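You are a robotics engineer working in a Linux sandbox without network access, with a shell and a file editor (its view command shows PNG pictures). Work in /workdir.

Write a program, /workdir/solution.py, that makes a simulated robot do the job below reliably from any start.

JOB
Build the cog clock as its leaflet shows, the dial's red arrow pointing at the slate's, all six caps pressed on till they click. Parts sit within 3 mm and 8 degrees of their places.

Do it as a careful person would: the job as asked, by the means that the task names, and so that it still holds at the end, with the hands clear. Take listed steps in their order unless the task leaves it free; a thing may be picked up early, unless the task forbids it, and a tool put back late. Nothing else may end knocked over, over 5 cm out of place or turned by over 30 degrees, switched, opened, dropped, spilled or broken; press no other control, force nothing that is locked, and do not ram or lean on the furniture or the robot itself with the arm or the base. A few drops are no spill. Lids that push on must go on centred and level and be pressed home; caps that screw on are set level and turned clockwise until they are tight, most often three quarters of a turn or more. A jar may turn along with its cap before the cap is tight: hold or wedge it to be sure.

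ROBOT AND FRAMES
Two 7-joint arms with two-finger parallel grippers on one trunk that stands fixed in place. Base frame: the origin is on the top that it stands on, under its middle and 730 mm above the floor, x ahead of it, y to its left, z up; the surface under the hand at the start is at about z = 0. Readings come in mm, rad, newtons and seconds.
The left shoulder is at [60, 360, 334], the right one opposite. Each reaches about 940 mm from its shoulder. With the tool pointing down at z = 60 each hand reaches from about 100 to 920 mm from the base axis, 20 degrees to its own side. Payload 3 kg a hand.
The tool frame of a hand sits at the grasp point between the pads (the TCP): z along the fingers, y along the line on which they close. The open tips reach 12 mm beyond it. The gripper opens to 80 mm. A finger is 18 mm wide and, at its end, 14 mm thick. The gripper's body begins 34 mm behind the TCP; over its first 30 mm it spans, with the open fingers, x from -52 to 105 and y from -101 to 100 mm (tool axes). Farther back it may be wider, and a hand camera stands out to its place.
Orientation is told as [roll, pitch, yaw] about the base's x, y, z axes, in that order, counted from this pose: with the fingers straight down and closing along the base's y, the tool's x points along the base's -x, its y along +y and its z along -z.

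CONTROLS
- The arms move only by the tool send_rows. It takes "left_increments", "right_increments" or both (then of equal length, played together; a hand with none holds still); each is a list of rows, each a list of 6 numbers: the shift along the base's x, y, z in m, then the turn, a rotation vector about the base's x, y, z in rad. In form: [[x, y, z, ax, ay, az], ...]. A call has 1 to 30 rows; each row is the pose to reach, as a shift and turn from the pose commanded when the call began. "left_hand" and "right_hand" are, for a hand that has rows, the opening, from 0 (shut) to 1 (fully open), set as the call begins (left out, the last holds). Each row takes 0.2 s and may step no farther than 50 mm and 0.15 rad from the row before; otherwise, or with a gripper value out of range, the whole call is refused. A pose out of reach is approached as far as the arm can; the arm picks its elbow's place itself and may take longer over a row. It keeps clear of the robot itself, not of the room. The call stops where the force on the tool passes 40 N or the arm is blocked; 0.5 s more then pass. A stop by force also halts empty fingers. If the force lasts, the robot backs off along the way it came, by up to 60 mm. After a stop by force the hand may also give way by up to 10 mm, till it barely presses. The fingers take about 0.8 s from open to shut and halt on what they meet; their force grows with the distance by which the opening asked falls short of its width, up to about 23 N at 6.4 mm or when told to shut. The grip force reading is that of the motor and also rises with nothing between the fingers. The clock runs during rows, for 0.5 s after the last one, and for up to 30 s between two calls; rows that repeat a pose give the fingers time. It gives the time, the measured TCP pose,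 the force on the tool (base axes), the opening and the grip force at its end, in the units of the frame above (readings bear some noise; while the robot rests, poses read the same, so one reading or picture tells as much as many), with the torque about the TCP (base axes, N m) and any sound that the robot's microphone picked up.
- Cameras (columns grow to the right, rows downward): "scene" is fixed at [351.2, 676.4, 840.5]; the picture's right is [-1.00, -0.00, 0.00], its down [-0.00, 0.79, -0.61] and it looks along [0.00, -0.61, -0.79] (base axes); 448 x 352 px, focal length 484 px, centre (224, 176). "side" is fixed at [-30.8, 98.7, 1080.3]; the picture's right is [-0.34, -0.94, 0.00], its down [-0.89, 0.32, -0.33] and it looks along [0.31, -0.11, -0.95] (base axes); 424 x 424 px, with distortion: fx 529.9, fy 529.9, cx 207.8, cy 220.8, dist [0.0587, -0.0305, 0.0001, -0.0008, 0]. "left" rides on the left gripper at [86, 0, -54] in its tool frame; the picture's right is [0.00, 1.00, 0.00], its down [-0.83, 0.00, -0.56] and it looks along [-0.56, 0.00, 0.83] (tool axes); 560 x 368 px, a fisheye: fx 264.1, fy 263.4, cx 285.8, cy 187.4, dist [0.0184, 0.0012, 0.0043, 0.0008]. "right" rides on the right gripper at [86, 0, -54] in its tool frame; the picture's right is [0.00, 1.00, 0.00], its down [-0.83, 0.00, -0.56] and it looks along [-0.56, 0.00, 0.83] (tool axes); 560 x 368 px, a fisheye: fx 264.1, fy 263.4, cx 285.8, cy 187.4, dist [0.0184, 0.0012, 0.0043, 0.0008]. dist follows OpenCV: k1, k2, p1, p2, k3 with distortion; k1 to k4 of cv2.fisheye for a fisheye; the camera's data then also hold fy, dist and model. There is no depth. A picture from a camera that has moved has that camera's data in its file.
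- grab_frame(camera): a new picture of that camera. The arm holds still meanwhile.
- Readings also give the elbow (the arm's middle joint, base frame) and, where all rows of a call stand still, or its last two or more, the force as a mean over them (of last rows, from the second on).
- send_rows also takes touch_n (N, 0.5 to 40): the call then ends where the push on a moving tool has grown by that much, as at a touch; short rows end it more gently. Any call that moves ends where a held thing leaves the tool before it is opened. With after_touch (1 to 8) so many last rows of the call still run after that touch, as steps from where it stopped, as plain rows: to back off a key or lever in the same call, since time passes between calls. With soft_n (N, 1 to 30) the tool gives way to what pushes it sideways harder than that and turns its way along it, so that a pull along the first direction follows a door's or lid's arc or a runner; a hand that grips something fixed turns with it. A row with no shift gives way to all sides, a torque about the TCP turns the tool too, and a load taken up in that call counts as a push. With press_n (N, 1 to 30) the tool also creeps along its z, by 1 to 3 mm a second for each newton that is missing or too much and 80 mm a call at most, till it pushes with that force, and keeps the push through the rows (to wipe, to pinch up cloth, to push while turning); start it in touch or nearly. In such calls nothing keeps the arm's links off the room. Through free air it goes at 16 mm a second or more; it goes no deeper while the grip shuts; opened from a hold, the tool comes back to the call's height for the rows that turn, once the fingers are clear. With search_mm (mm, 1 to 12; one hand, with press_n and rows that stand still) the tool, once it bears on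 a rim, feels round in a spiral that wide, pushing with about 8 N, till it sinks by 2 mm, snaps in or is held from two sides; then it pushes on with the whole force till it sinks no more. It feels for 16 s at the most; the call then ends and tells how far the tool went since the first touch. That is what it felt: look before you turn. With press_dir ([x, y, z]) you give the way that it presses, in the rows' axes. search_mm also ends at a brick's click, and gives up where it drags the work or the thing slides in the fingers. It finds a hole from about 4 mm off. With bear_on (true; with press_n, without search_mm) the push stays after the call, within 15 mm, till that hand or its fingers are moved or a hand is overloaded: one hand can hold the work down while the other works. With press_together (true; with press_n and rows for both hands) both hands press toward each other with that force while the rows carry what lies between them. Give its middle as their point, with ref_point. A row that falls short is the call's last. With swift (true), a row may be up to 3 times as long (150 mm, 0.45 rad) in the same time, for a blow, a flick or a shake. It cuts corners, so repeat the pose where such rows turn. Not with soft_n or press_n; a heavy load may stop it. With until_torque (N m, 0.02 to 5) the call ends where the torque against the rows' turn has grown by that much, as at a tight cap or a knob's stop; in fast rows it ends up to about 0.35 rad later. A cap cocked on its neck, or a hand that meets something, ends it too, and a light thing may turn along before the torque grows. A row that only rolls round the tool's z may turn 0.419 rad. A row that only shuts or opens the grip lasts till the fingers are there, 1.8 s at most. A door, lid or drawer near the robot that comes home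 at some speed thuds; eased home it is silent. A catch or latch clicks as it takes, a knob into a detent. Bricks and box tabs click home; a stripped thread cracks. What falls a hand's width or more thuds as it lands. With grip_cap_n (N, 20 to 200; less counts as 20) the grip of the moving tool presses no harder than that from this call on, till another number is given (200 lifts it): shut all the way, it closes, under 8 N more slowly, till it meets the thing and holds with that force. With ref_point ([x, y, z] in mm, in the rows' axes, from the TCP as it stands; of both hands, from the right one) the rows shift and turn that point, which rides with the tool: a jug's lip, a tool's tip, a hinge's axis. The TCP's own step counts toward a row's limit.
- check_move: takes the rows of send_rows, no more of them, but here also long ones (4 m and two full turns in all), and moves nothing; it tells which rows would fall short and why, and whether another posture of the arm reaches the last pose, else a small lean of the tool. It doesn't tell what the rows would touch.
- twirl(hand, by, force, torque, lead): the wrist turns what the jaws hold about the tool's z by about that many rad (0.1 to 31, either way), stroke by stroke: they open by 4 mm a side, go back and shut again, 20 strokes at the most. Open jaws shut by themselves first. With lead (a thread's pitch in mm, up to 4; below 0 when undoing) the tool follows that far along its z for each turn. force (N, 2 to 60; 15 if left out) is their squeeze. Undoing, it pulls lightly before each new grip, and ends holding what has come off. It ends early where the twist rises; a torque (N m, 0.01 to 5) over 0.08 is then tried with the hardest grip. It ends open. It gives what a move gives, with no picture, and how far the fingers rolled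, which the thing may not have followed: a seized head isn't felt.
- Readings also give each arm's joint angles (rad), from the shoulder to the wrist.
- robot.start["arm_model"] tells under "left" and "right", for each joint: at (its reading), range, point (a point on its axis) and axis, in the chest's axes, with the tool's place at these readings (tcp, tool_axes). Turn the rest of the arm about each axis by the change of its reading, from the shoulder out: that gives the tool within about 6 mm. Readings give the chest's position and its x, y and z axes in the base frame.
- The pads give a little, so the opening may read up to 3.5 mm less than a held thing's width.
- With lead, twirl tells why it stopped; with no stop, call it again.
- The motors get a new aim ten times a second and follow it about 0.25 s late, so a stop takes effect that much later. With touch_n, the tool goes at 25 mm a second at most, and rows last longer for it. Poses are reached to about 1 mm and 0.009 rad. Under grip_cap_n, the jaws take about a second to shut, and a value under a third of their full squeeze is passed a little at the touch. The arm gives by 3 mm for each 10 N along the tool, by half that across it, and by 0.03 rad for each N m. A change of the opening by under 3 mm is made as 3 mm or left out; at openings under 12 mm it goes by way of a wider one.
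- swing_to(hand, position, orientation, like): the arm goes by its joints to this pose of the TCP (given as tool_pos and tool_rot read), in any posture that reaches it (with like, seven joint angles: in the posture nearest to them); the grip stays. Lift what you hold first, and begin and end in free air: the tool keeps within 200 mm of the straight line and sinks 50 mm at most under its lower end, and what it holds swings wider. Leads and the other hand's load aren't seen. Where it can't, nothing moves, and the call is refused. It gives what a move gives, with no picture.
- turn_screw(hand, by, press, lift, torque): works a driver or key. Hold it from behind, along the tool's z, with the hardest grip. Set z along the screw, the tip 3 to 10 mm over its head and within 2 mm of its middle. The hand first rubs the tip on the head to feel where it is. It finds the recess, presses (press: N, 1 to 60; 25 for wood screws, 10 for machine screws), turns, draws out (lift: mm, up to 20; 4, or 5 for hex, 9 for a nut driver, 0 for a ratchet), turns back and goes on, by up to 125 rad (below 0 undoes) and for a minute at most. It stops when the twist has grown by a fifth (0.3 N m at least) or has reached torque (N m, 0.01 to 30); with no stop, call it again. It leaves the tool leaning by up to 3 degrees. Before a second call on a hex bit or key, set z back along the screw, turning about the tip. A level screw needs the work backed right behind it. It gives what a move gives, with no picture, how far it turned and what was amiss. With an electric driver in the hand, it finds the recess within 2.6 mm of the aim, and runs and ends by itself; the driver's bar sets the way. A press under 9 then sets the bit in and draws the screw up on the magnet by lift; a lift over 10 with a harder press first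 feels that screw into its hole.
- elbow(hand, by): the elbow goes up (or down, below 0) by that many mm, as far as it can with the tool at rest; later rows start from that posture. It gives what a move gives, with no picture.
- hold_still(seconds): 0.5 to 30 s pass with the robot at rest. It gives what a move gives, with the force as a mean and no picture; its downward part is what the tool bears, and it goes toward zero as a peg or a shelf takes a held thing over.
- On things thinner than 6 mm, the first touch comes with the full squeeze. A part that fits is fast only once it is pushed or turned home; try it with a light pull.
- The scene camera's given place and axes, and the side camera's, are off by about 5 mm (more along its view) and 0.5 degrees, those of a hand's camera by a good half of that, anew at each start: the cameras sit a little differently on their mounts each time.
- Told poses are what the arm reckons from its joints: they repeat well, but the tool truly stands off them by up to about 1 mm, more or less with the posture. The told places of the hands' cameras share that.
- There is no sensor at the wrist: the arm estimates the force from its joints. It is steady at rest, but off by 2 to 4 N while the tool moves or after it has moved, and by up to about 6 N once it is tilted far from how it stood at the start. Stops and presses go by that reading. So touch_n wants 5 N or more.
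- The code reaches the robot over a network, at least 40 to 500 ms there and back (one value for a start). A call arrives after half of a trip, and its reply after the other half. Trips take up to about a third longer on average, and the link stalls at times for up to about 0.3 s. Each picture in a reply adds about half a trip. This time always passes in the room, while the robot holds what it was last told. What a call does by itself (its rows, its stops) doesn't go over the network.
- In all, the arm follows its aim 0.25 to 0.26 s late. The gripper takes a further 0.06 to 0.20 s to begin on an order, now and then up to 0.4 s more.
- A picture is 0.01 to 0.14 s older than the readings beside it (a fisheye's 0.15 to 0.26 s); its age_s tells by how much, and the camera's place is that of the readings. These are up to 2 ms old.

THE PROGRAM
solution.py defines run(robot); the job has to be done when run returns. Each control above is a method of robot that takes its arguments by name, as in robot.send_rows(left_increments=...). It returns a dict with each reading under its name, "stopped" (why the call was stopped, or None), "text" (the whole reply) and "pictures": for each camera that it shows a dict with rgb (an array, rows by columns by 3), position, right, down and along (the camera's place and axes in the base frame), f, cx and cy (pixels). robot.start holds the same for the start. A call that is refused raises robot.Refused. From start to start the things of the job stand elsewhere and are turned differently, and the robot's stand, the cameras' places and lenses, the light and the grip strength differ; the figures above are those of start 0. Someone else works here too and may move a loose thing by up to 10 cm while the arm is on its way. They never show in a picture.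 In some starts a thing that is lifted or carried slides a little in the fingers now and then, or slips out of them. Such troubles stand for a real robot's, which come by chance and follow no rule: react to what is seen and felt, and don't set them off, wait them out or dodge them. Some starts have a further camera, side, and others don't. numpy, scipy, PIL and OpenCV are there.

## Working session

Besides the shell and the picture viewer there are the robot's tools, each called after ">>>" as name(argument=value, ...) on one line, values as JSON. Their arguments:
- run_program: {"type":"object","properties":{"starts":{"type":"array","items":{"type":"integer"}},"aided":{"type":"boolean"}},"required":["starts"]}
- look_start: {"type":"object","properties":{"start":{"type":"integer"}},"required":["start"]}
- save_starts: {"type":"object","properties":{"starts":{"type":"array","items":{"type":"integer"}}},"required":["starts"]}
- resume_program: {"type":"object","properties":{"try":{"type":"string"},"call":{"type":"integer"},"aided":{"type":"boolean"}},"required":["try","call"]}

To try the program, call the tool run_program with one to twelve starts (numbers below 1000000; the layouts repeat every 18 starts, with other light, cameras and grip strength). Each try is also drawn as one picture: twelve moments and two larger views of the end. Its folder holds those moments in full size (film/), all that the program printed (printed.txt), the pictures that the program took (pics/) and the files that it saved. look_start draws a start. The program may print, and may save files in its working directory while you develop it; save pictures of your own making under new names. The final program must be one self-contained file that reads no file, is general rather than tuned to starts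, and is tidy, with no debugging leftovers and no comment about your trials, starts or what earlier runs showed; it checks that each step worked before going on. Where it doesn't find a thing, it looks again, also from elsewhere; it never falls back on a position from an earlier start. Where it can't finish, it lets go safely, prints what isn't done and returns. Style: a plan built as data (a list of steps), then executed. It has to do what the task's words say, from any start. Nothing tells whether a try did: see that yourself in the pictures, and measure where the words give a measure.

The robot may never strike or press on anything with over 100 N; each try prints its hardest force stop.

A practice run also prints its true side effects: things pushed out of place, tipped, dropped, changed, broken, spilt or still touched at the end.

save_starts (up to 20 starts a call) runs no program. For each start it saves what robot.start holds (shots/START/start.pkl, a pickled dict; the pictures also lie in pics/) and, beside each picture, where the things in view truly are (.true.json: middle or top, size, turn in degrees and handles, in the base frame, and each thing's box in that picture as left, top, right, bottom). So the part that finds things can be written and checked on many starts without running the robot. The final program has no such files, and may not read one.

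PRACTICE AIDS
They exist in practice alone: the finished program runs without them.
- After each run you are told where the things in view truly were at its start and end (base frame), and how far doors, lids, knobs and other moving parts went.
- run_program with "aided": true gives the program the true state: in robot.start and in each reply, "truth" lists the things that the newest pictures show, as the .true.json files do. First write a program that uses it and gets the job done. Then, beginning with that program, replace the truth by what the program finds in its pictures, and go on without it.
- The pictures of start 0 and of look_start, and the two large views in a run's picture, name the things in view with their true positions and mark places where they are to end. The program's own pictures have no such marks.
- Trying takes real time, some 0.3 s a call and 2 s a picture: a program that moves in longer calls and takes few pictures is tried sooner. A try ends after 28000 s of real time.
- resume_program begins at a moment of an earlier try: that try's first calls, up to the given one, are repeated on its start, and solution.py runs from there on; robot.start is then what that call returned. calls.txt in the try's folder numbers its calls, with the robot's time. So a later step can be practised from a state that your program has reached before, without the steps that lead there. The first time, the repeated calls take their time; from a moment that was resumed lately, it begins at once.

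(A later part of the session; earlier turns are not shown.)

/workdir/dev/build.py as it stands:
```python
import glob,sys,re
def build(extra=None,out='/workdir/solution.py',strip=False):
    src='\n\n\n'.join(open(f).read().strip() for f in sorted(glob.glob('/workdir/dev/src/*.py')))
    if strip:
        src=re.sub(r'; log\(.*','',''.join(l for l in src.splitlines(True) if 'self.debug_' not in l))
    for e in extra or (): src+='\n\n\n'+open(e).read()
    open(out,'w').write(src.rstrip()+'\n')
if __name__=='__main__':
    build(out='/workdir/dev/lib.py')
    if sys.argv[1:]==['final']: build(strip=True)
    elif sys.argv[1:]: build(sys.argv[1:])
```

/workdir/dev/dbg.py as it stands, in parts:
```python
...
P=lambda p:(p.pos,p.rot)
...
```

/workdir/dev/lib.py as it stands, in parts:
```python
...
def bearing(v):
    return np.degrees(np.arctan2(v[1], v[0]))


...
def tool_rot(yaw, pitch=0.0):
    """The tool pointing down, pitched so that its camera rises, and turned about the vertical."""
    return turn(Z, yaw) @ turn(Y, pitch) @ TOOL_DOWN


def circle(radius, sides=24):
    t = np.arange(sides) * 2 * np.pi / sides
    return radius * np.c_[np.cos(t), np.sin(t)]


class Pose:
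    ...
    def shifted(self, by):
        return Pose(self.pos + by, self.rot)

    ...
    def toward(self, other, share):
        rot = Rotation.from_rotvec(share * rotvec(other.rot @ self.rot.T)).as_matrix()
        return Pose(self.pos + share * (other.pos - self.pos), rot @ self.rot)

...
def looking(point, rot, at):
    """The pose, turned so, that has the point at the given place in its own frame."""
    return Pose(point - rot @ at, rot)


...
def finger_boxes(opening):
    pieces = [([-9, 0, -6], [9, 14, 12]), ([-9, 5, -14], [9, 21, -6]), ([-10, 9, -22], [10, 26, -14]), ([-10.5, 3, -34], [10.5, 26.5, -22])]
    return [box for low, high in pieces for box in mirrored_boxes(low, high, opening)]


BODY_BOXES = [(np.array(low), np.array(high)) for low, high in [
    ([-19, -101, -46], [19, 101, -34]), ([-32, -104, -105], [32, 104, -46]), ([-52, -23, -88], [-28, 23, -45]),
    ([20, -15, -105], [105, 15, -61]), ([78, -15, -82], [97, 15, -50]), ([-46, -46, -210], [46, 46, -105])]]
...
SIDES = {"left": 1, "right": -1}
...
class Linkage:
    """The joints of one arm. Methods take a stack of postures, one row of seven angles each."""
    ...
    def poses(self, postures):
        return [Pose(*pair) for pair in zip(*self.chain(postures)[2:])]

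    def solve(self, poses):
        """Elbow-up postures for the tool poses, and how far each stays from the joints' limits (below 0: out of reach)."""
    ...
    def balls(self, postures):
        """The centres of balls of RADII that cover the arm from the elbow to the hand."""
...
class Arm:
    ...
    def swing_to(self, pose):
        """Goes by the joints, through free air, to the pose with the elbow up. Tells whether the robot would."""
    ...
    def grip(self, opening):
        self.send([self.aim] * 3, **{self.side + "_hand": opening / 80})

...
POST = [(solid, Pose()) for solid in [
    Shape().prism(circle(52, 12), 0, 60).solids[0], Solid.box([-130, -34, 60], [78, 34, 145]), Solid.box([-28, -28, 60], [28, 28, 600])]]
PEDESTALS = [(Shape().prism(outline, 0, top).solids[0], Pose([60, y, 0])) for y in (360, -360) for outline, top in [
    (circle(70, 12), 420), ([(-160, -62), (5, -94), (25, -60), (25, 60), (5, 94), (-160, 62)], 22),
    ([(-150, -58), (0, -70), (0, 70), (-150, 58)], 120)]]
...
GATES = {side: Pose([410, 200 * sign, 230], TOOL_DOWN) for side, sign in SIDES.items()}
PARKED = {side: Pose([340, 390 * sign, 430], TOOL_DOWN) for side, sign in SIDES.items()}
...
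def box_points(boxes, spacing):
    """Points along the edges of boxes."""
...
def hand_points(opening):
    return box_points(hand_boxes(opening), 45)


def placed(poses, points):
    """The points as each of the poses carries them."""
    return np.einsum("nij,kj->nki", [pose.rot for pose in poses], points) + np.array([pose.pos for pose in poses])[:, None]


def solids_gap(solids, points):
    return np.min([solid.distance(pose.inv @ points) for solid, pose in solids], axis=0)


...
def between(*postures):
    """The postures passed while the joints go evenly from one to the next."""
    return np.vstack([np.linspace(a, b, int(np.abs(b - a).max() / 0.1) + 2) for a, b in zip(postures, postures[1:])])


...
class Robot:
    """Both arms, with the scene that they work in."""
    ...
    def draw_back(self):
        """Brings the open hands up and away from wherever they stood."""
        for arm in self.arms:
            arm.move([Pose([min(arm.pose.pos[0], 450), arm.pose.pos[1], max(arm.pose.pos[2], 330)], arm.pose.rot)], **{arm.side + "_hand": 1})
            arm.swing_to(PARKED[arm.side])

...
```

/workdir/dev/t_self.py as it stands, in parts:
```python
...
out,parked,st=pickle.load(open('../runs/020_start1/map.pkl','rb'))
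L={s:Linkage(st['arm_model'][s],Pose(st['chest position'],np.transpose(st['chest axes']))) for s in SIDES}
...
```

>>> run_program(starts=[4,8,9,17], aided=true)

```text
start 4: the program ran to its end; ended at 252 s after 184 calls; force stops 0; side effects: none; picture: runs/021_start4/film.png
truly, at the start (base frame, mm): slate plaque middle [424.0, -15.0, 52.0], turned -100.0 degrees; big brass wheel middle [493.0, 294.0, 18.0], turned 175.0 degrees; copper wheel middle [386.0, 161.0, 18.0], turned -175.0 degrees; short spacer middle [190.0, 311.0, 17.0], turned 49.0 degrees; big steel wheel middle [508.0, -352.0, 18.0], turned -54.0 degrees; teal wheel middle [443.0, -216.0, 18.0], turned -47.0 degrees; short spacer middle [279.0, 168.0, 17.0], turned -156.0 degrees; small brass wheel middle [387.0, 231.0, 18.0], turned -173.0 degrees; middle spacer middle [274.0, 406.0, 10.0], turned -87.0 degrees; tall spacer middle [162.0, 208.0, 15.0], turned 131.0 degrees; clock dial middle [323.0, -334.0, 18.0], turned -69.0 degrees; hour hand middle [220.0, -25.0, 17.0], turned -13.0 degrees; minute hand middle [139.0, -246.0, 5.0], turned 73.0 degrees; pearl cap middle [96.0, 170.0, 6.0], turned 20.0 degrees; pearl cap middle [207.0, -147.0, 18.0], turned 13.0 degrees; pearl cap middle [61.0, 244.0, 6.0], turned 16.0 degrees
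truly, at the end (base frame, mm): slate plaque middle [424.0, -15.0, 52.0], turned -100.0 degrees; big brass wheel middle [493.0, 294.0, 18.0], turned 175.0 degrees; copper wheel middle [386.0, 161.0, 18.0], turned -175.0 degrees; short spacer middle [308.0, 284.0, 17.0], turned 61.0 degrees; big steel wheel middle [508.0, -352.0, 18.0], turned -54.0 degrees; teal wheel middle [443.0, -216.0, 18.0], turned -47.0 degrees; short spacer middle [279.0, 168.0, 17.0], turned -157.0 degrees; small brass wheel middle [387.0, 231.0, 18.0], turned -173.0 degrees; middle spacer middle [274.0, 406.0, 10.0], turned -87.0 degrees; tall spacer middle [156.0, 152.0, 8.0], turned 174.0 degrees; clock dial middle [323.0, -334.0, 18.0], turned -69.0 degrees; hour hand middle [220.0, -25.0, 17.0], turned -13.0 degrees; minute hand middle [296.0, -498.0, 5.0], turned 89.0 degrees; pearl cap middle [270.0, 83.0, 18.0], turned 33.0 degrees; pearl cap middle [207.0, -147.0, 18.0], turned 12.0 degrees; pearl cap middle [61.0, 244.0, 6.0], turned 16.0 degrees

start 8: the program ran to its end; ended at 535 s after 435 calls; force stops 0; side effects: none; picture: runs/021_start8/film.png
truly, at the start (base frame, mm): slate plaque middle [371.0, 19.0, 52.0], turned -88.0 degrees; big brass wheel middle [423.0, 360.0, 18.0], turned 165.0 degrees; copper wheel middle [380.0, 231.0, 18.0], turned -61.0 degrees; short spacer middle [166.0, 447.0, 5.0], turned 161.0 degrees; big steel wheel middle [385.0, -294.0, 18.0], turned 96.0 degrees; teal wheel middle [499.0, -206.0, 6.0], turned 81.0 degrees; short spacer middle [159.0, 272.0, 17.0], turned -40.0 degrees; small brass wheel middle [302.0, 254.0, 18.0], turned -106.0 degrees; middle spacer middle [161.0, 173.0, 22.0], turned -88.0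 degrees; tall spacer middle [91.0, 203.0, 15.0], turned -8.0 degrees; clock dial middle [285.0, -242.0, 18.0], turned -90.0 degrees; hour hand middle [33.0, -218.0, 5.0], turned 47.0 degrees; minute hand middle [181.0, 72.0, 17.0], turned 127.0 degrees; pearl cap middle [37.0, 198.0, 6.0], turned 49.0 degrees; pearl cap middle [173.0, -56.0, 18.0], turned 117.0 degrees; pearl cap middle [5.0, 236.0, 6.0], turned 105.0 degrees
truly, at the end (base frame, mm): slate plaque middle [371.0, 19.0, 52.0], turned -88.0 degrees; big brass wheel middle [423.0, 360.0, 18.0], turned 165.0 degrees; copper wheel middle [380.0, 231.0, 18.0], turned -61.0 degrees; short spacer middle [279.0, 496.0, 5.0], turned 147.0 degrees; big steel wheel middle [385.0, -294.0, 18.0], turned 96.0 degrees; teal wheel middle [499.0, -206.0, 6.0], turned 81.0 degrees; short spacer middle [321.0, 356.0, 17.0], turned -39.0 degrees; small brass wheel middle [302.0, 254.0, 18.0], turned -106.0 degrees; middle spacer middle [161.0, 173.0, 22.0], turned -88.0 degrees; tall spacer middle [360.0, 496.0, 15.0], turned -2.0 degrees; clock dial middle [285.0, -242.0, 18.0], turned -90.0 degrees; hour hand middle [82.0, -144.0, 5.0], turned 45.0 degrees; minute hand middle [181.0, 72.0, 17.0], turned 126.0 degrees; pearl cap middle [299.0, 576.0, 6.0], turned 53.0 degrees; pearl cap middle [173.0, -56.0, 18.0], turned 117.0 degrees; pearl cap middle [-5.0, 244.0, 6.0], turned 108.0 degrees
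While leaving: there is no place to put the cap down.
While leaving: the left arm finds no way back.

start 9: the program ran to its end; ended at 674 s after 743 calls; force stops 0; side effects: none; picture: runs/021_start9/film.png
truly, at the start (base frame, mm): slate plaque middle [315.0, 0.0, 52.0], turned -90.0 degrees; big brass wheel middle [330.0, 300.0, 18.0], turned -123.0 degrees; copper wheel middle [402.0, 171.0, 18.0], turned -103.0 degrees; short spacer middle [153.0, 156.0, 17.0], turned -19.0 degrees; big steel wheel middle [457.0, -331.0, 18.0], turned -93.0 degrees; teal wheel middle [427.0, -235.0, 18.0], turned -17.0 degrees; short spacer middle [158.0, 200.0, 17.0], turned -77.0 degrees; small brass wheel middle [315.0, 190.0, 18.0], turned -90.0 degrees; middle spacer middle [131.0, 248.0, 10.0], turned -68.0 degrees; tall spacer middle [103.0, 168.0, 15.0], turned 104.0 degrees; clock dial middle [259.0, -278.0, 18.0], turned 155.0 degrees; hour hand middle [112.0, 46.0, 5.0], turned -128.0 degrees; minute hand middle [173.0, -52.0, 17.0], turned -167.0 degrees; pearl cap middle [63.0, 159.0, 6.0], turned -140.0 degrees; pearl cap middle [187.0, -144.0, 18.0], turned 114.0 degrees; pearl cap middle [-29.0, 111.0, 6.0], turned -106.0 degrees
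truly, at the end (base frame, mm): slate plaque middle [315.0, 0.0, 52.0], turned -90.0 degrees; big brass wheel middle [330.0, 300.0, 18.0], turned -123.0 degrees; copper wheel middle [402.0, 171.0, 18.0], turned -103.0 degrees; short spacer middle [153.0, 156.0, 17.0], turned -19.0 degrees; big steel wheel middle [457.0, -331.0, 18.0], turned -93.0 degrees; teal wheel middle [427.0, -235.0, 18.0], turned -17.0 degrees; short spacer middle [158.0, 200.0, 17.0], turned -77.0 degrees; small brass wheel middle [315.0, 190.0, 18.0], turned -90.0 degrees; middle spacer middle [99.0, 274.0, 8.0], turned -6.0 degrees; tall spacer middle [297.0, 452.0, 15.0], turned 90.0 degrees; clock dial middle [259.0, -278.0, 18.0], turned 155.0 degrees; hour hand middle [112.0, 46.0, 5.0], turned -128.0 degrees; minute hand middle [173.0, -52.0, 17.0], turned -167.0 degrees; pearl cap middle [377.0, 451.0, 6.0], turned -103.0 degrees; pearl cap middle [187.0, -144.0, 18.0], turned 114.0 degrees; pearl cap middle [-29.0, 111.0, 6.0], turned -106.0 degrees

start 17: the program ran to its end; ended at 602 s after 611 calls; force stops 0; side effects: none; picture: runs/021_start17/film.png
truly, at the start (base frame, mm): slate plaque middle [315.0, -50.0, 52.0], turned -90.0 degrees; big brass wheel middle [421.0, 239.0, 18.0], turned 24.0 degrees; copper wheel middle [446.0, 145.0, 18.0], turned -97.0 degrees; short spacer middle [178.0, 112.0, 17.0], turned 108.0 degrees; big steel wheel middle [403.0, -393.0, 18.0], turned -11.0 degrees; teal wheel middle [427.0, -215.0, 18.0], turned 65.0 degrees; short spacer middle [148.0, 243.0, 17.0], turned 157.0 degrees; small brass wheel middle [309.0, 158.0, 18.0], turned 157.0 degrees; middle spacer middle [248.0, 120.0, 22.0], turned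 -56.0 degrees; tall spacer middle [96.0, 257.0, 15.0], turned -123.0 degrees; clock dial middle [285.0, -342.0, 18.0], turned -90.0 degrees; hour hand middle [173.0, -379.0, 17.0], turned 37.0 degrees; minute hand middle [153.0, -52.0, 17.0], turned 122.0 degrees; pearl cap middle [96.0, 77.0, 6.0], turned 122.0 degrees; pearl cap middle [120.0, -222.0, 6.0], turned -175.0 degrees; pearl cap middle [149.0, 190.0, 18.0], turned -31.0 degrees
truly, at the end (base frame, mm): slate plaque middle [315.0, -50.0, 52.0], turned -90.0 degrees; big brass wheel middle [421.0, 239.0, 18.0], turned 23.0 degrees; copper wheel middle [446.0, 145.0, 18.0], turned -97.0 degrees; short spacer middle [178.0, 112.0, 17.0], turned 108.0 degrees; big steel wheel middle [403.0, -393.0, 18.0], turned -11.0 degrees; teal wheel middle [427.0, -215.0, 18.0], turned 65.0 degrees; short spacer middle [281.0, 397.0, 5.0], turned 169.0 degrees; small brass wheel middle [309.0, 158.0, 18.0], turned 157.0 degrees; middle spacer middle [248.0, 120.0, 22.0], turned -56.0 degrees; tall spacer middle [358.0, 402.0, 15.0], turned -126.0 degrees; clock dial middle [285.0, -342.0, 18.0], turned -90.0 degrees; hour hand middle [270.0, -525.0, 5.0], turned 88.0 degrees; minute hand middle [153.0, -52.0, 17.0], turned 122.0 degrees; pearl cap middle [321.0, 257.0, 18.0], turned 119.0 degrees; pearl cap middle [341.0, -244.0, 18.0], turned 167.0 degrees; pearl cap middle [149.0, 190.0, 18.0], turned -31.0 degrees
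While leaving: there is no place to put the cap down.
While leaving: the right arm finds no way back.
```

```bash
cd /workdir && for s in 4 8; do echo == $s; grep -v "check " runs/021_start$s/log.txt | cut -c1-210; grep -c "check " runs/021_start$s/log.txt; done
```

```text
== 4
 stock 36 18 slate [423.4, -14.5, 24.0] -99.4
STEP 36 ['short spacer', 'hour hand', 'minute hand'] [189.0, 313.4, 14.1] t 44 cpu 7
 examine 55 p11 [189.0, 313.4, 14.1] 10 -> ('short spacer', [189.1, 311.8, 17.0], 'e[-0.8, 0.8, 0.0] tilt 0/0 ey 0.0') 5s
 take 67 short spacer 1380 ('left', 14.7, 'hub', [-6.1, 0.0, 10.1], 'tilt', 53, 'yaw', -13, 'j', [0.2, 0.0, 2.9]) p12 sh0.72 d[-0.4, 0.1] 3s
 aside 72 [308.3, 283.4, 17.1] tilt 1
STEP 72 ['short spacer', 'hour hand', 'minute hand'] [153.1, -250.7, 5.0] t 102 cpu 15
 examine 91 p14 [153.1, -250.7, 5.0] 10 -> ('minute hand', [154.5, -251.6, 4.5], 'e[-0.6, -0.9, -0.5] tilt 0/0 ey 0.8') 4s
 take 104 minute hand 860 ('right', 13.7, 'hub', [-6.4, 0.0, 10.6], 'tilt', 40, 'yaw', 44, 'j', [0.1, 0.1, 3.0]) p15 sh0.68 d[-0.9, 0.3] 2s
 aside 109 [312.7, -496.1, 4.6] tilt 0
STEP 109 ['cap'] [94.8, 170.3, 5.0] t 153 cpu 22
  MOVED 122 tall spacer [162.0, 208.0, 15.0] [156.0, 152.0, 8.0]
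 examine 129 p17 [94.8, 170.3, 5.0] 10 -> ('cap', [94.7, 169.5, 6.0], 'e[-1.3, -0.5, 0.0] tilt 0/0 ey 0.0') 1s
 take 142 cap 1285 ('left', 14.9, 'hub', [-2.7, -0.0, 10.8], 'tilt', 30, 'yaw', -13, 'j', [-0.3, 1.8, 3.0]) p18 sh0.85 d[-0.6, 0.8] 5s
 aside 149 [269.2, 83.1, 18.0] tilt 0
STEP 149 ['cap'] [56.5, 246.0, 5.0] t 214 cpu 28
 examine 165 p20 [56.5, 246.0, 5.0] 10 -> ('cap', [59.0, 244.0, 6.0], 'e[-1.9, -0.0, 0.0] tilt 0/0 ey 0.0') 1s
 take 179 cap 1320 None  3s
  NOWAY
END 184 p20 t 252 cpu 33
10
== 8
 stock 36 20 slate [370.7, 20.0, 24.0] -87.8
STEP 36 ['short spacer', 'hour hand', 'minute hand'] [163.3, 449.1, 5.0] t 42 cpu 7
 examine 54 p11 [163.3, 449.1, 5.0] 10 -> ('short spacer', [166.1, 447.5, 5.0], 'e[0.1, 0.5, 0.0] tilt 0/0 ey 0.0') 4s
 take 66 short spacer 730 ('left', 14.5, 'hub', [-6.1, -0.0, 10.4], 'tilt', 53, 'yaw', 43, 'j', [0.3, -0.2, 2.8]) p12 sh0.74 d[-0.2, 0.4] 2s
 aside 71 [280.2, 496.4, 5.2] tilt 1
STEP 71 ['short spacer', 'hour hand', 'minute hand'] [160.0, 275.0, 17.0] t 97 cpu 14
 examine 86 p14 [160.0, 275.0, 17.0] 10 -> ('short spacer', [159.1, 273.0, 17.0], 'e[0.2, 1.0, 0.0] tilt 0/0 ey 0.0') 3s
 take 98 short spacer 1355 ('left', 14.7, 'hub', [-6.4, -0.0, 10.2], 'tilt', 53, 'yaw', -61, 'j', [0.2, 0.0, 2.9]) p15 sh0.58 d[0.1, 0.1] 3s
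 aside 103 [320.2, 356.0, 17.2] tilt 1
STEP 103 ['tall spacer'] [86.5, 207.9, 5.0] t 142 cpu 21
 examine 114 p17 [86.5, 207.9, 5.0] 10 -> ('tall spacer', [90.9, 204.5, 15.0], 'e[0.0, 1.5, 0.0] tilt 0/0 ey 0.0') 1s
 take 126 tall spacer 1395 ('left', 15.1, 'hub', [-0.1, -0.0, 11.9], 'tilt', 40, 'yaw', -64, 'j', [0.1, 0.2, 3.0]) p18 sh0.76 d[-0.2, 0.3] 7s
  # 131 send_rows {'touch_n': 7} [363.6, 489.7, 24.9] F [0.4, 1.4, 1.4] w 15.1 touch 
 aside 133 [359.8, 496.3, 15.0] tilt 0
STEP 133 ['cap'] [73.7, -103.4, 5.0] t 188 cpu 30
 examine 148 p20 [73.7, -103.4, 5.0] 10 -> ('cap', [76.7, -104.0, 6.0], 'tilt 0') 1s
 take 156 cap 1205 ('right', 14.9, 'hub', [-3.3, 0.0, 11.2], 'tilt', 40, 'yaw', -17, 'j', [0.2, 0.1, 2.9]) p21 sh0.81 d[-0.1, 0.6] 3s
 aside 162 [381.8, -183.7, 18.0] tilt 0
STEP 162 ['short spacer', 'hour hand', 'minute hand'] [39.7, -222.7, 5.0] t 228 cpu 35
  MOVED 173 hour hand [33.0, -218.0, 5.0] [72.0, -159.0, 5.0]
 examine 173 p23 [39.7, -222.7, 5.0] 10 -> None 3s
STEP 173 ['cap'] [35.8, 199.8, 5.0] t 238 cpu 38
  MOVED 186 hour hand [72.0, -159.0, 5.0] [82.0, -144.0, 5.0]
 examine 194 p25 [35.8, 199.8, 5.0] 10 -> ('cap', [38.1, 199.0, 8.0], 'e[1.1, 1.0, 2.0] tilt 8/0 ey 0.0') 1s
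 take 208 cap 1330 ('left', 14.9, 'hub', [-6.4, 0.0, 10.3], 'tilt', 50, 'yaw', -28, 'j', [0.2, 0.3, 2.9]) p26 sh0.69 d[0.2, -0.7] 3s
  # 213 send_rows {'touch_n': 7} [303.2, 573.3, 19.8] F [1.7, 1.1, 2.4] w 14.7 touch 
 aside 215 [299.5, 575.4, 6.4] tilt 3
STEP 215 ['cap'] [3.4, 238.7, 5.0] t 300 cpu 43
 examine 232 p28 [3.4, 238.7, 5.0] 10 -> ('cap', [5.8, 237.4, 7.8], 'e[0.9, 1.4, 1.8] tilt 1/0 ey 0.0') 1s
 take 249 cap 1440 ('left', 14.9, 'hub', [-2.7, -0.0, 11.4], 'tilt', 46, 'yaw', -125, 'j', [0.2, 0.0, 2.9]) p29 sh0.73 d[-0.3, 0.1] 3s
  TROUBLE there is no place to put the cap down
  TROUBLE2 there is no place to put the cap down
  # 432 send_rows {'touch_n': 7} [-8.7, 239.9, 17.9] F [-1.2, 1.0, -0.1] w 14.9 touch 
END 435 p29 t 534 cpu 210
186
```

```bash
cd /workdir && grep "check " runs/021_start4/log.txt | sed 's/hand would fall short//; s/row [0-9, ]* (/(/' | cut -c1-130; for s in 9 17; do echo == $s; grep -v "check \|touch $" runs/021_start$s/log.txt | sed "s/'//g" | cut -c1-170; grep -c "check " runs/021_start$s/log.txt; done; grep "check " runs/021_start8/log.txt | sed 's/.*(row//' | cut -c1-60 | sed 's/short by.*//' | sort | uniq -c | sort -rn | head -5
```

```text
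  # 130 check left : (row 23: joint 2, 4 at its end (1 is at the shoulder); short by 130.0 mm and 0.0 ra
  # 131 check left : (row 27: joint 2, 4 at its end (1 is at the shoulder); short by 132.0 mm and 0.0 ra
  # 166 check left : (row 1: the arm would meet the robot's body; short by 110.0 mm and 0.559 rad; no clear posture r
  # 167 check left : (row 1: the arm would meet the robot's body; short by 112.0 mm and 0.576 rad; no clear posture r
  # 168 check left : (row 1: the arm would meet the robot's body; short by 110.0 mm and 0.559 rad; no clear posture r
  # 169 check left : (row 1: the arm would meet the robot's body; short by 109.0 mm and 0.367 rad; no clear posture r
  # 176 check right : (row 1: the arm would meet the robot's body; short by 10.0 mm and 0.035 rad; no clear posture r
  # 177 check right : (row 1: the arm would meet the robot's body; short by 22.0 mm and 0.035 rad; no clear posture r
  # 178 check right : (row 1: the arm would meet the robot's body; short by 19.0 mm and 0.035 rad; no clear posture r
  # 179 check right : (row 1: the arm would meet the robot's body; short by 13.0 mm and 0.052 rad; no clear posture r
== 9
 stock 36 19 slate [314.2, 0.5, 24.0] -90.0
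STEP 36 [cap] [153.4, -300.0, 17.0] t 47 cpu 7
 examine 49 p11 [153.4, -300.0, 17.0] 10 -> (cap, [154.9, -299.1, 18.0], tilt 0) 2s
 take 121 cap 1375 None  6s
  NOWAY
STEP 121 [middle spacer] [128.7, 250.4, 5.0] t 103 cpu 15
 examine 129 p13 [128.7, 250.4, 5.0] 10 -> (middle spacer, [130.6, 248.5, 10.0], e[-0.3, 0.5, 0.0] tilt 0/0 ey 0.0) 2s
  TROUBLE the fingers did not close on the hub of the middle spacer
STEP 149 [short spacer, hour hand, minute hand] [112.6, 43.5, 5.0] t 144 cpu 20
 examine 168 p16 [112.6, 43.5, 5.0] 10 -> (hour hand, [119.9, 40.3, 4.5], e[-0.7, 1.1, -0.5] tilt 180/180 ey -103.5) 4s
 take 168 hour hand 75 None  1s
  NOWAY
STEP 168 [tall spacer] [96.5, 171.3, 5.0] t 168 cpu 25
 examine 182 p18 [96.5, 171.3, 5.0] 10 -> (tall spacer, [102.5, 168.8, 15.0], e[-0.4, 0.8, 0.0] tilt 0/0 ey 0.0) 1s
 take 194 tall spacer 1385 (left, 15.1, hub, [-0.0, 0.0, 8.6], tilt, 46, yaw, -16, j, [0.2, 0.1, 2.9]) p19 sh0.80 d[-0.3, 0.1] 8s
 aside 201 [296.9, 451.8, 15.0] tilt 0
STEP 201 [cap] [59.8, 160.3, 5.0] t 226 cpu 35
  # 213 swing_to REFUSED it found no way there; nothing moved
 examine 219 p21 [59.8, 160.3, 5.0] 10 -> (cap, [62.4, 160.0, 6.0], e[-0.5, 1.0, 0.0] tilt 0/0 ey 0.0) 2s
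 take 236 cap 1280 (left, 14.8, hub, [0.5, 0.0, 9.4], tilt, 15, yaw, -133, j, [-1.4, 2.0, 3.0]) p22 sh0.72 d[0.3, -0.3] 7s
  TROUBLE there is no place to put the cap down
  TROUBLE2 there is no place to put the cap down
STEP 477 [cap] [50.8, -126.8, 5.0] t 376 cpu 163
  TROUBLE the left arm finds no way back
  TROUBLE2 there is no place to put the cap down
STEP 600 [cap] [-26.7, 208.2, 5.0] t 465 cpu 214
  TROUBLE the left arm finds no way back
  TROUBLE2 there is no place to put the cap down
STEP 725 [cap] [-32.6, 111.2, 5.0] t 555 cpu 276
  TROUBLE the left arm finds no way back
 aside 737 [376.5, 451.8, 6.0] tilt 0
END 743 p22 t 674 cpu 282
553
== 17
 stock 36 18 slate [316.0, -51.2, 24.0] -90.0
STEP 36 [short spacer, hour hand, minute hand] [177.6, -384.2, 17.0] t 48 cpu 7
 examine 49 p11 [177.6, -384.2, 17.0] 10 -> (hour hand, [179.9, -389.0, 16.5], e[0.4, -1.3, -0.5] tilt 0/0 ey -0.1) 4s
 take 62 hour hand 1150 (right, 13.5, hub, [-6.4, 0.0, 11.5], tilt, 50, yaw, -23, j, [0.2, -0.1, 2.9]) p12 sh0.72 d[-0.1, -0.1] 3s
 aside 67 [282.2, -524.0, 4.5] tilt 0
STEP 67 [short spacer, hour hand, minute hand] [149.4, 240.7, 17.0] t 101 cpu 14
 examine 86 p14 [149.4, 240.7, 17.0] 10 -> (short spacer, [149.1, 241.7, 17.0], e[1.2, -1.2, 0.0] tilt 0/0 ey 0.0) 4s
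 take 98 short spacer 1365 (left, 14.5, hub, [-6.1, -0.0, 10.0], tilt, 53, yaw, -42, j, [0.2, 0.1, 2.8]) p15 sh0.76 d[0.0, 0.1] 3s
 aside 103 [281.8, 396.7, 5.1] tilt 1
STEP 103 [cap] [119.0, -222.6, 5.0] t 156 cpu 21
 examine 123 p17 [119.0, -222.6, 5.0] 10 -> (cap, [120.7, -222.8, 6.0], e[0.7, -0.8, 0.0] tilt 0/0 ey 0.0) 1s
 take 136 cap 560 (right, 14.9, hub, [-6.1, -0.0, 10.4], tilt, 40, yaw, 15, j, [0.1, -0.2, 3.0]) p18 sh0.82 d[-0.3, -0.3] 2s
 aside 141 [341.8, -243.9, 18.0] tilt 0
STEP 141 [cap] [95.1, 75.6, 5.0] t 208 cpu 25
 examine 152 p20 [95.1, 75.6, 5.0] 10 -> (cap, [96.3, 75.5, 6.0], e[0.3, -1.5, 0.0] tilt 0/0 ey 0.0) 1s
 take 170 cap 1180 (left, 14.9, hub, [-2.7, 0.0, 12.3], tilt, 30, yaw, 3, j, [0.2, 0.4, 2.8]) p21 sh0.68 d[-0.2, 0.6] 3s
 aside 177 [321.8, 256.8, 18.0] tilt 0
STEP 177 [tall spacer] [93.7, 260.2, 5.0] t 260 cpu 30
 examine 192 p23 [93.7, 260.2, 5.0] 10 -> (tall spacer, [97.0, 255.7, 15.0], e[1.1, -1.3, 0.0] tilt 0/0 ey 0.0) 1s
 take 208 tall spacer 1395 (left, 13.9, hub, [-5.7, -0.0, 15.8], tilt, 53, yaw, -60, j, [0.2, 0.4, 2.9]) p24 sh0.66 d[-0.1, -0.1] 8s
 aside 215 [361.8, 396.4, 15.1] tilt 1
STEP 215 [cap] [14.0, -196.6, 5.0] t 315 cpu 39
 examine 235 p26 [14.0, -196.6, 5.0] 10 -> (cap, [14.7, -197.2, 6.0], tilt 0) 1s
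 take 244 cap 1320 (right, 14.9, hub, [-2.8, -0.0, 12.1], tilt, 30, yaw, 136, j, [0.1, 0.2, 3.0]) p27 sh0.78 d[-0.9, -0.3] 3s
  TROUBLE there is no place to put the cap down
  TROUBLE2 there is no place to put the cap down
END 611 p27 t 600 cpu 188
365
    186  1: the arm would meet the robot's body; 
```

```bash
cd /workdir && sed -n '110,129p' runs/021_start4/calls.txt | cut -c1-110; echo; sed -n '130,150p' runs/021_start9/calls.txt | cut -c1-110; cat dev/pics.py; python dev/pics.py runs/021_start4 16 17; cp view/a.png view/b.png;  python dev/pics.py runs/021_start9 13 14; python -c "
import cv2,numpy as np
a,b=cv2.imread('view/b.png'),cv2.imread('view/a.png'); cv2.imwrite('view/a.png',np.vstack([a,b]))"
```

```text
110 153.5 s check_move
111 155.4 s send_rows
112 157.4 s swing_to
113 157.6 s check_move
114 159.4 s swing_to
115 161.3 s swing_to
116 161.5 s check_move
117 162.8 s swing_to
118 163.0 s check_move
119 165.1 s send_rows
120 166.3 s send_rows
121 168.0 s send_rows
122 168.2 s grab_frame
123 168.7 s check_move
124 170.8 s send_rows
125 172.2 s swing_to
126 172.3 s check_move
127 174.0 s send_rows
128 175.1 s send_rows
129 175.3 s grab_frame

130 115.6 s check_move
131 117.3 s send_rows
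132 119.3 s swing_to
133 119.5 s check_move
134 121.5 s swing_to
135 123.6 s swing_to
136 123.9 s check_move
137 124.2 s check_move
138 128.2 s swing_to
139 128.4 s check_move
140 131.2 s send_rows
141 132.3 s send_rows
142 133.9 s send_rows
143 134.1 s grab_frame
144 135.4 s send_rows
145 138.0 s send_rows
146 139.9 s send_rows
147 141.9 s send_rows
148 143.1 s send_rows
149 144.4 s send_rows
150 145.0 s check_move
import sys,cv2,numpy as np,glob
# pics.py dir n n n ... : contact sheet of the program's pictures (rotated so that the fingers are at the top)
d=sys.argv[1]; ims=[]
for n in sys.argv[2:]:
    f=sorted((f for f in glob.glob(f'{d}/pics/*.png') if '/000_' not in f),key=lambda f:int(f.split('/')[-1].split('_')[0]))[int(n)-1]; im=cv2.imread(f); im=(255*(im/255.)**0.75).astype(np.uint8)
    cv2.putText(im,f.split('/')[-1],(4,16),0,0.5,(0,255,255),1,cv2.LINE_AA); ims.append(im)
c=min(3,len(ims))
while len(ims)%c: ims.append(ims[0]*0)
cv2.imwrite('/workdir/view/a.png',np.vstack([np.hstack(ims[i:i+c]) for i in range(0,len(ims),c)]))
```

View /workdir/view/a.png

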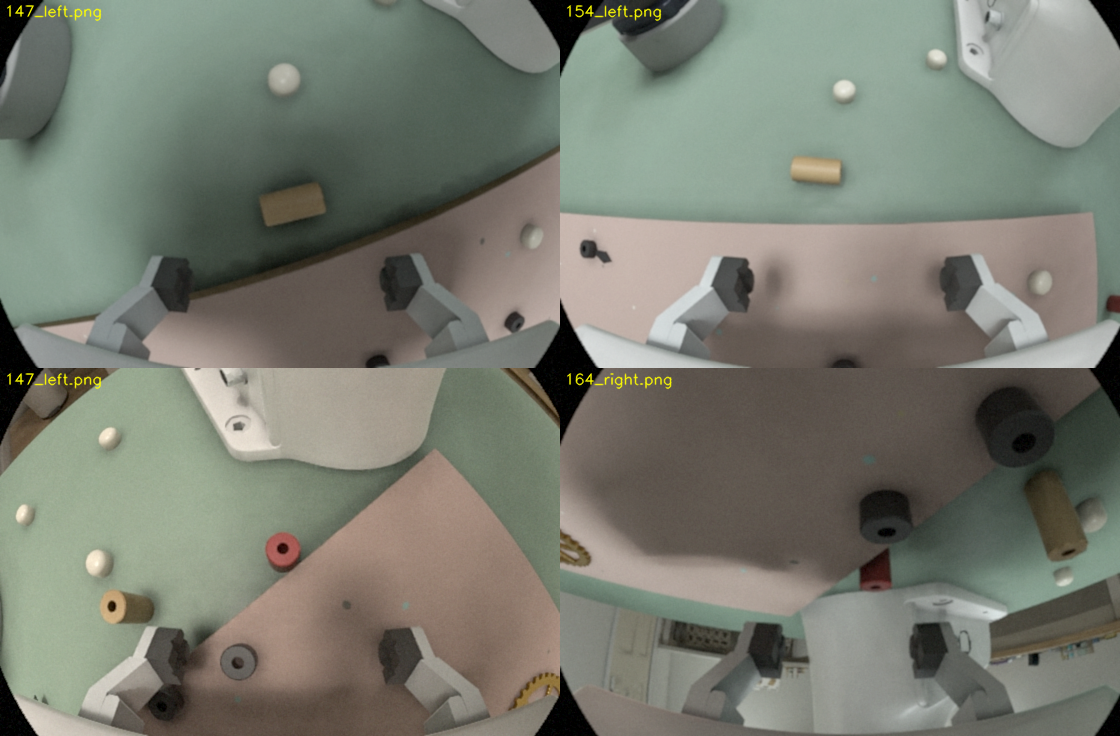

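```bash
cd /workdir/dev && cat > t_self5.py <<'EOF'
from t_self import *
from scipy.spatial import ConvexHull
from scipy.optimize import differential_evolution
np.set_printoptions(precision=0,suppress=True,linewidth=200,legacy='1.25')
def sph(n=60):
    i=np.arange(n)+.5; z=1-2*i/n; t=i*2.39996; r=np.sqrt(1-z*z); return np.c_[r*np.cos(t),r*np.sin(t),z]
def ring(r,z,n=32): return np.c_[circle(r,n),[z]*n]
def planes(P): e=ConvexHull(P).equations; return e[:,:3],e[:,3]
def dist(pl,pts): return (pts@pl[0].T+pl[1]).max(-1)
link0=planes(np.vstack([ring(71,0),ring(71,15),ring(56,140),[[x,y,z] for x,w in((0,94),(-120,75),(-154,60)) for y in(-w,w) for z in(0,15)],[[-154,y,70] for y in(-45,45)]]))
link1=planes(np.vstack([ring(55,141),sph()*55+[0,0,333],sph()*55+[0,-75,333]]))
link2=planes(np.vstack([sph()*55+[0,0,333],sph()*55+[0,75,333]]))
def bp(lo,hi): return box_points(np.array([[lo,hi]],float),10)
parts=dict(fingers=box_points(np.array(finger_boxes(80)),10),
  hand=np.vstack([bp([-19,-101,-46],[19,101,-36]),bp([-24,-102,-95],[24,102,-46]),bp([-31,-45,-103],[31,45,-60])]),
  plug=bp([-52,-23,-88],[-28,23,-45]),cam=np.vstack([bp([20,-15,-105],[105,15,-61]),bp([78,-15,-82],[97,15,-50])]),
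  l7=np.vstack([ring(44,z) for z in(-104,-130,-157)]),l7back=bp([-90,-20,-140],[-40,20,-110]),l7front=bp([40,-20,-140],[90,20,-110]),
  l6=np.vstack([ring(45,z) for z in(-160,-200,-240,-285)]))
F={}; lab=[]
for side in SIDES:
    R=[s for s in S if s[0]==side]; P=[s[1] for s in R]; lab+=[s[2] for s in R]; q,sl=L[side].solve(P); o='left' if side=='right' else 'right'
    for n,pts in parts.items():
        H=placed(P,pts)
        for who,base,ang in(('own',L[side].points[0]*[1,1,0],q[:,0]*L[side].axes[0,2]),('oth',L[o].points[0]*[1,1,0],np.full(len(P),parked[o][0]*L[o].axes[0,2]))):
            h=H-base; g=np.einsum('nkj,nji->nki',h,Rotation.from_rotvec(np.outer(ang,Z)).as_matrix())
            for ln,d in(('0',dist(link0,h)),('1',dist(link1,g)),('2',dist(link2,g))): F.setdefault((n,ln,who),[]).append(d.min(1))
F={k:np.hstack(v) for k,v in F.items()}; lab=np.array(lab); ok=lab=='ok'
pickle.dump((F,lab),open('/tmp/F.pkl','wb'))
for n in parts:
    print(n.ljust(8),' | '.join(f"{ln}{who} {np.sort(F[n,ln,who][ok])[:4]}" for ln in '01' for who in('own','oth')))
for label,who in(('body','own'),('body','oth'),('other','oth')):
    G=np.array([np.minimum(F[n,'0',who],F[n,'1',who]) for n in parts if n not in('l7back','l7front')]).min(0)
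    print(label,who,np.sort(G[lab==label])[::5])
EOF
python t_self5.py
```

```text
fingers  0own [17. 18. 20. 21.] | 0oth [29. 30. 32. 32.] | 1own [64. 66. 70. 75.] | 1oth [28. 39. 40. 43.]
hand     0own [18. 24. 29. 30.] | 0oth [19. 22. 23. 23.] | 1own [41. 44. 46. 47.] | 1oth [-0.  3.  4.  6.]
plug     0own [66. 75. 77. 81.] | 0oth [31. 32. 33. 33.] | 1own [ 90.  91. 102. 104.] | 1oth [21. 27. 37. 42.]
cam      0own [40. 43. 46. 48.] | 0oth [ 5. 25. 34. 34.] | 1own [43. 47. 49. 51.] | 1oth [ 0. 10. 18. 23.]
l7       0own [81. 86. 89. 92.] | 0oth [47. 48. 50. 51.] | 1own [88. 94. 94. 97.] | 1oth [15. 16. 25. 25.]
l7back   0own [86. 89. 94. 95.] | 0oth [ 5. 10. 11. 13.] | 1own [ 87.  91. 100. 106.] | 1oth [-27.   2.   8.   9.]
l7front  0own [65. 68. 85. 89.] | 0oth [ 9. 32. 38. 39.] | 1own [67. 70. 86. 90.] | 1oth [22. 32. 33. 35.]
l6       0own [80. 80. 92. 93.] | 0oth [30. 32. 32. 34.] | 1own [63. 71. 75. 86.] | 1oth [-44. -41. -39. -21.]
body own [ 11.  24.  26.  28.  31.  36. 115. 324. 337. 348. 364. 373. 376. 384. 390. 394. 398. 408. 416. 425. 433. 449. 464. 474. 486. 501. 510. 531. 565.]
body oth [-49. -15.   9.  17.  20.  22.  24.  26.  28.  29.  30.  31.  32.  34.  35.  35.  36.  36.  37.  38.  39.  40.  46. 359. 371. 439. 489. 508. 618.]
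other oth [-13.   4.   8.  22.  42.  54.  76.]
```

```bash
cd /workdir/dev && cat > t_self6.py <<'EOF'
from t_self import *
from scipy.optimize import least_squares,minimize
np.set_printoptions(precision=0,suppress=True,linewidth=200,legacy='1.25')
R=[s for s in S if s[2] in('ok','body')]; P=[s[1] for s in R]; ok=np.array([s[2]=='ok' for s in R])
pos=np.array([p.pos for p in P]); rot=np.array([p.rot for p in P]); own=np.array([SIDES[s[0]]*s[1].pos[1]>0 for s in R])
# tool-frame samples, distance to the vertical axis of the nearer pedestal, and height
base=np.c_[np.full(len(P),60),360*np.sign(pos[:,1]),np.zeros(len(P))]
parts=dict(fingers=np.array(finger_boxes(80)),slide=BODY_BOXES[:1],body=BODY_BOXES[1:2],plug=BODY_BOXES[2:3],cam=BODY_BOXES[3:5],wrist=BODY_BOXES[5:])
rows=[]
for i in np.flatnonzero(~ok):
    bestp=None
    for n,b in parts.items():
        pts=box_points(np.array(b),8); w=P[i]@pts-base[i]; r=np.hypot(w[:,0],w[:,1]); k=r.argmin()
        if bestp is None or r[k]<bestp[0]: bestp=(r[k],n,w[k,2],bearing(w[k]*[1,-np.sign(pos[i,1]),1]),pts[k],own[i])
    rows.append(bestp)
import matplotlib; matplotlib.use('Agg'); import matplotlib.pyplot as plt
fig,ax=plt.subplots(1,2,figsize=(14,6))
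for n in parts:
    r=[x for x in rows if x[1]==n]
    for a,j in zip(ax,(2,3)): a.scatter([x[0] for x in r],[x[j] for x in r],label=n,s=[50 if x[5] else 14 for x in r])
ax[0].legend(); ax[0].set_xlim(60,130); ax[1].set_xlim(60,130); plt.tight_layout(); plt.savefig('../view/a.png',dpi=80)
EOF
python t_self6.py 2>&1 | tail -2
```

```text
    ^^^^^^^^^^^^^^^^^
ModuleNotFoundError: No module named 'matplotlib'
```

```bash
cd /workdir/dev && python - <<'EOF'
s=open('t_self6.py').read(); s=s[:s.index('import matplotlib')]+'''
im=np.full((600,1200,3),255,np.uint8); C=dict(fingers=(0,0,255),slide=(0,160,0),body=(255,0,0),plug=(0,160,255),cam=(200,0,200),wrist=(0,0,0))
for r,n,z,b,p,o in rows:
    if r<130:
        cv2.circle(im,(int((r-60)*8),int(590-z*2)),5,C[n],-1 if o else 1); cv2.circle(im,(int(600+(r-60)*8),int(300-b*1.6)),5,C[n],-1 if o else 1)
for k,n in enumerate(C): cv2.putText(im,n,(5,15+15*k),0,.5,C[n])
for r in range(70,130,10):
    for x in(0,600): cv2.line(im,(x+(r-60)*8,0),(x+(r-60)*8,600),(200,200,200)); cv2.putText(im,str(r),(x+(r-60)*8,598),0,.4,(0,0,0))
for z in range(50,300,50): cv2.putText(im,str(z),(540,590-z*2),0,.4,(0,0,0))
for b in range(-180,181,45): cv2.putText(im,str(b),(1160,int(300-b*1.6)),0,.4,(0,0,0))
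cv2.imwrite('../view/a.png',im)
'''
open('t_self6.py','w').write(s)
EOF
python t_self6.py 2>&1 | tail -2
```

```text
(no output)
```

View /workdir/view/a.png

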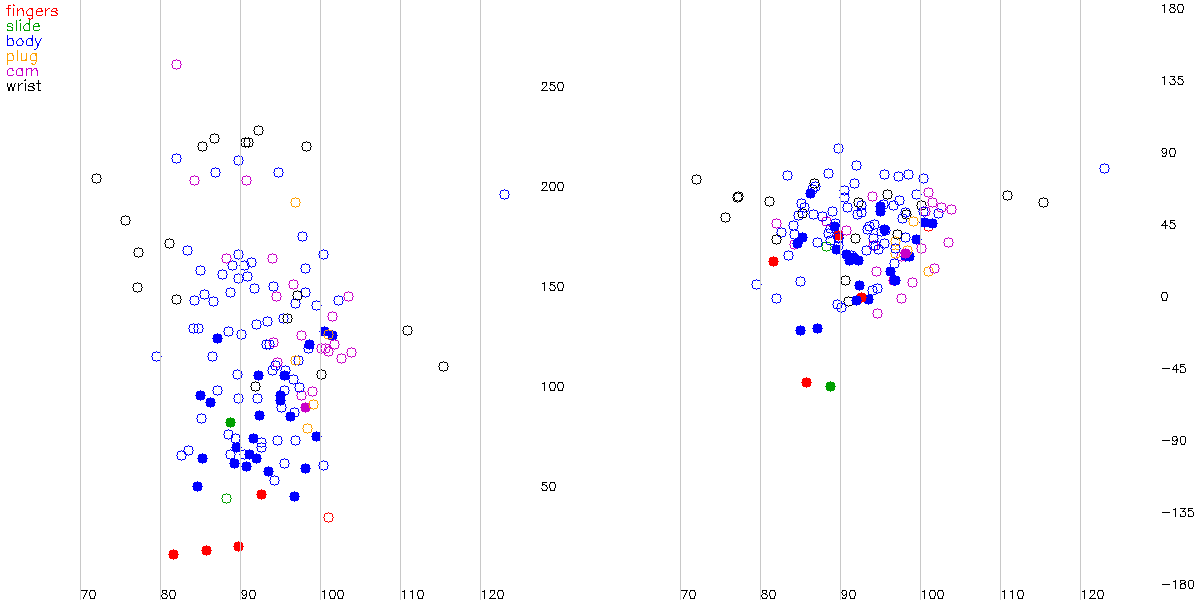

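```bash
cd /workdir && cat > dev/x_oracle.py <<'EOF'
import pickle,re
def run(robot):
    b=Robot(robot); b.draw_back(); out=[]
    for arm in b.arms:
        arm.swing_to(GATES[arm.side])
        for off in (0,26):
            arm.grip(27+2*off)
            for p in ([59.5,244,6],[155,-299,18]):
                C=[(y,t,o,x,z) for y in range(0,360,8) for t in(-40,-34,-25,-12,0,20,30,40,46,52,57) for o in {off,-off} for x,z in((-6,11),(0,10),(6,11))]
                P=[looking(np.array(p),tool_rot(y,t),(x,o,z)) for y,t,o,x,z in C]
                q,sl=arm.linkage.solve(P); H=placed(P,hand_points(27+2*off)); B=arm.linkage.balls(q)
                ped=solids_gap(PEDESTALS,H).min(1); post=np.minimum(solids_gap(POST,H).min(1),(solids_gap(POST,B)-Linkage.RADII).min(1))
                rad=np.hypot(H[...,0]-60,np.abs(H[...,1])-360).min(1)
                good=(sl>0.01)&(ped>3)&(post>0)&(H[...,2].min(1)>p[2]-6+0.5)
                for i in [i for i in np.argsort(-rad) if good[i]][:110]:
                    top=P[i].shifted(-30*P[i].axis); mid=top.shifted(Z*60+(GATES[arm.side].pos-top.pos)*(X+Y)*0.15)
                    q1=arm.linkage.solve([mid])[0][0]; way=arm.linkage.poses(between(arm.posture,q1))
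                    way=[way[k] for k in np.linspace(0,len(way)-1,13).round().astype(int)[1:]]+[mid.toward(top,s) for s in np.linspace(0,1,9)[1:]]+[top.toward(P[i],s) for s in np.linspace(0,1,11)[1:]]
                    try: text=robot.check_move(**arm.rows(way))['text']
                    except robot.Refused as e: text='REFUSED'+str(e)
                    out.append((arm.side,p,C[i],rad[i],ped[i],post[i],text,[(w.pos,w.rot) for w in way]))
        arm.grip(80); arm.swing_to(PARKED[arm.side])
    pickle.dump(out,open('map.pkl','wb'))
EOF
python dev/build.py dev/x_oracle.py
```

```text
(no output)
```

>>> run_program(starts=[4])

```text
start 4: the program ran to its end; ended at 76 s after 252 calls; force stops 0; side effects: none; picture: runs/022_start4/film.png
truly, at the start (base frame, mm): slate plaque middle [424.0, -15.0, 52.0], turned -100.0 degrees; big brass wheel middle [493.0, 294.0, 18.0], turned 175.0 degrees; copper wheel middle [386.0, 161.0, 18.0], turned -175.0 degrees; short spacer middle [190.0, 311.0, 17.0], turned 49.0 degrees; big steel wheel middle [508.0, -352.0, 18.0], turned -54.0 degrees; teal wheel middle [443.0, -216.0, 18.0], turned -47.0 degrees; short spacer middle [279.0, 168.0, 17.0], turned -156.0 degrees; small brass wheel middle [387.0, 231.0, 18.0], turned -173.0 degrees; middle spacer middle [274.0, 406.0, 10.0], turned -87.0 degrees; tall spacer middle [162.0, 208.0, 15.0], turned 131.0 degrees; clock dial middle [323.0, -334.0, 18.0], turned -69.0 degrees; hour hand middle [220.0, -25.0, 17.0], turned -13.0 degrees; minute hand middle [139.0, -246.0, 5.0], turned 73.0 degrees; pearl cap middle [96.0, 170.0, 6.0], turned 20.0 degrees; pearl cap middle [207.0, -147.0, 18.0], turned 13.0 degrees; pearl cap middle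 [61.0, 244.0, 6.0], turned 16.0 degrees
truly, at the end (base frame, mm): slate plaque middle [424.0, -15.0, 52.0], turned -100.0 degrees; big brass wheel middle [493.0, 294.0, 18.0], turned 175.0 degrees; copper wheel middle [386.0, 161.0, 18.0], turned -175.0 degrees; short spacer middle [190.0, 311.0, 17.0], turned 49.0 degrees; big steel wheel middle [508.0, -352.0, 18.0], turned -54.0 degrees; teal wheel middle [443.0, -216.0, 18.0], turned -47.0 degrees; short spacer middle [279.0, 168.0, 17.0], turned -156.0 degrees; small brass wheel middle [387.0, 231.0, 18.0], turned -173.0 degrees; middle spacer middle [274.0, 406.0, 10.0], turned -87.0 degrees; tall spacer middle [162.0, 208.0, 15.0], turned 131.0 degrees; clock dial middle [323.0, -334.0, 18.0], turned -69.0 degrees; hour hand middle [220.0, -25.0, 17.0], turned -13.0 degrees; minute hand middle [139.0, -246.0, 5.0], turned 73.0 degrees; pearl cap middle [96.0, 170.0, 6.0], turned 20.0 degrees; pearl cap middle [207.0, -147.0, 18.0], turned 13.0 degrees; pearl cap middle [61.0, 244.0, 6.0], turned 16.0 degrees
```

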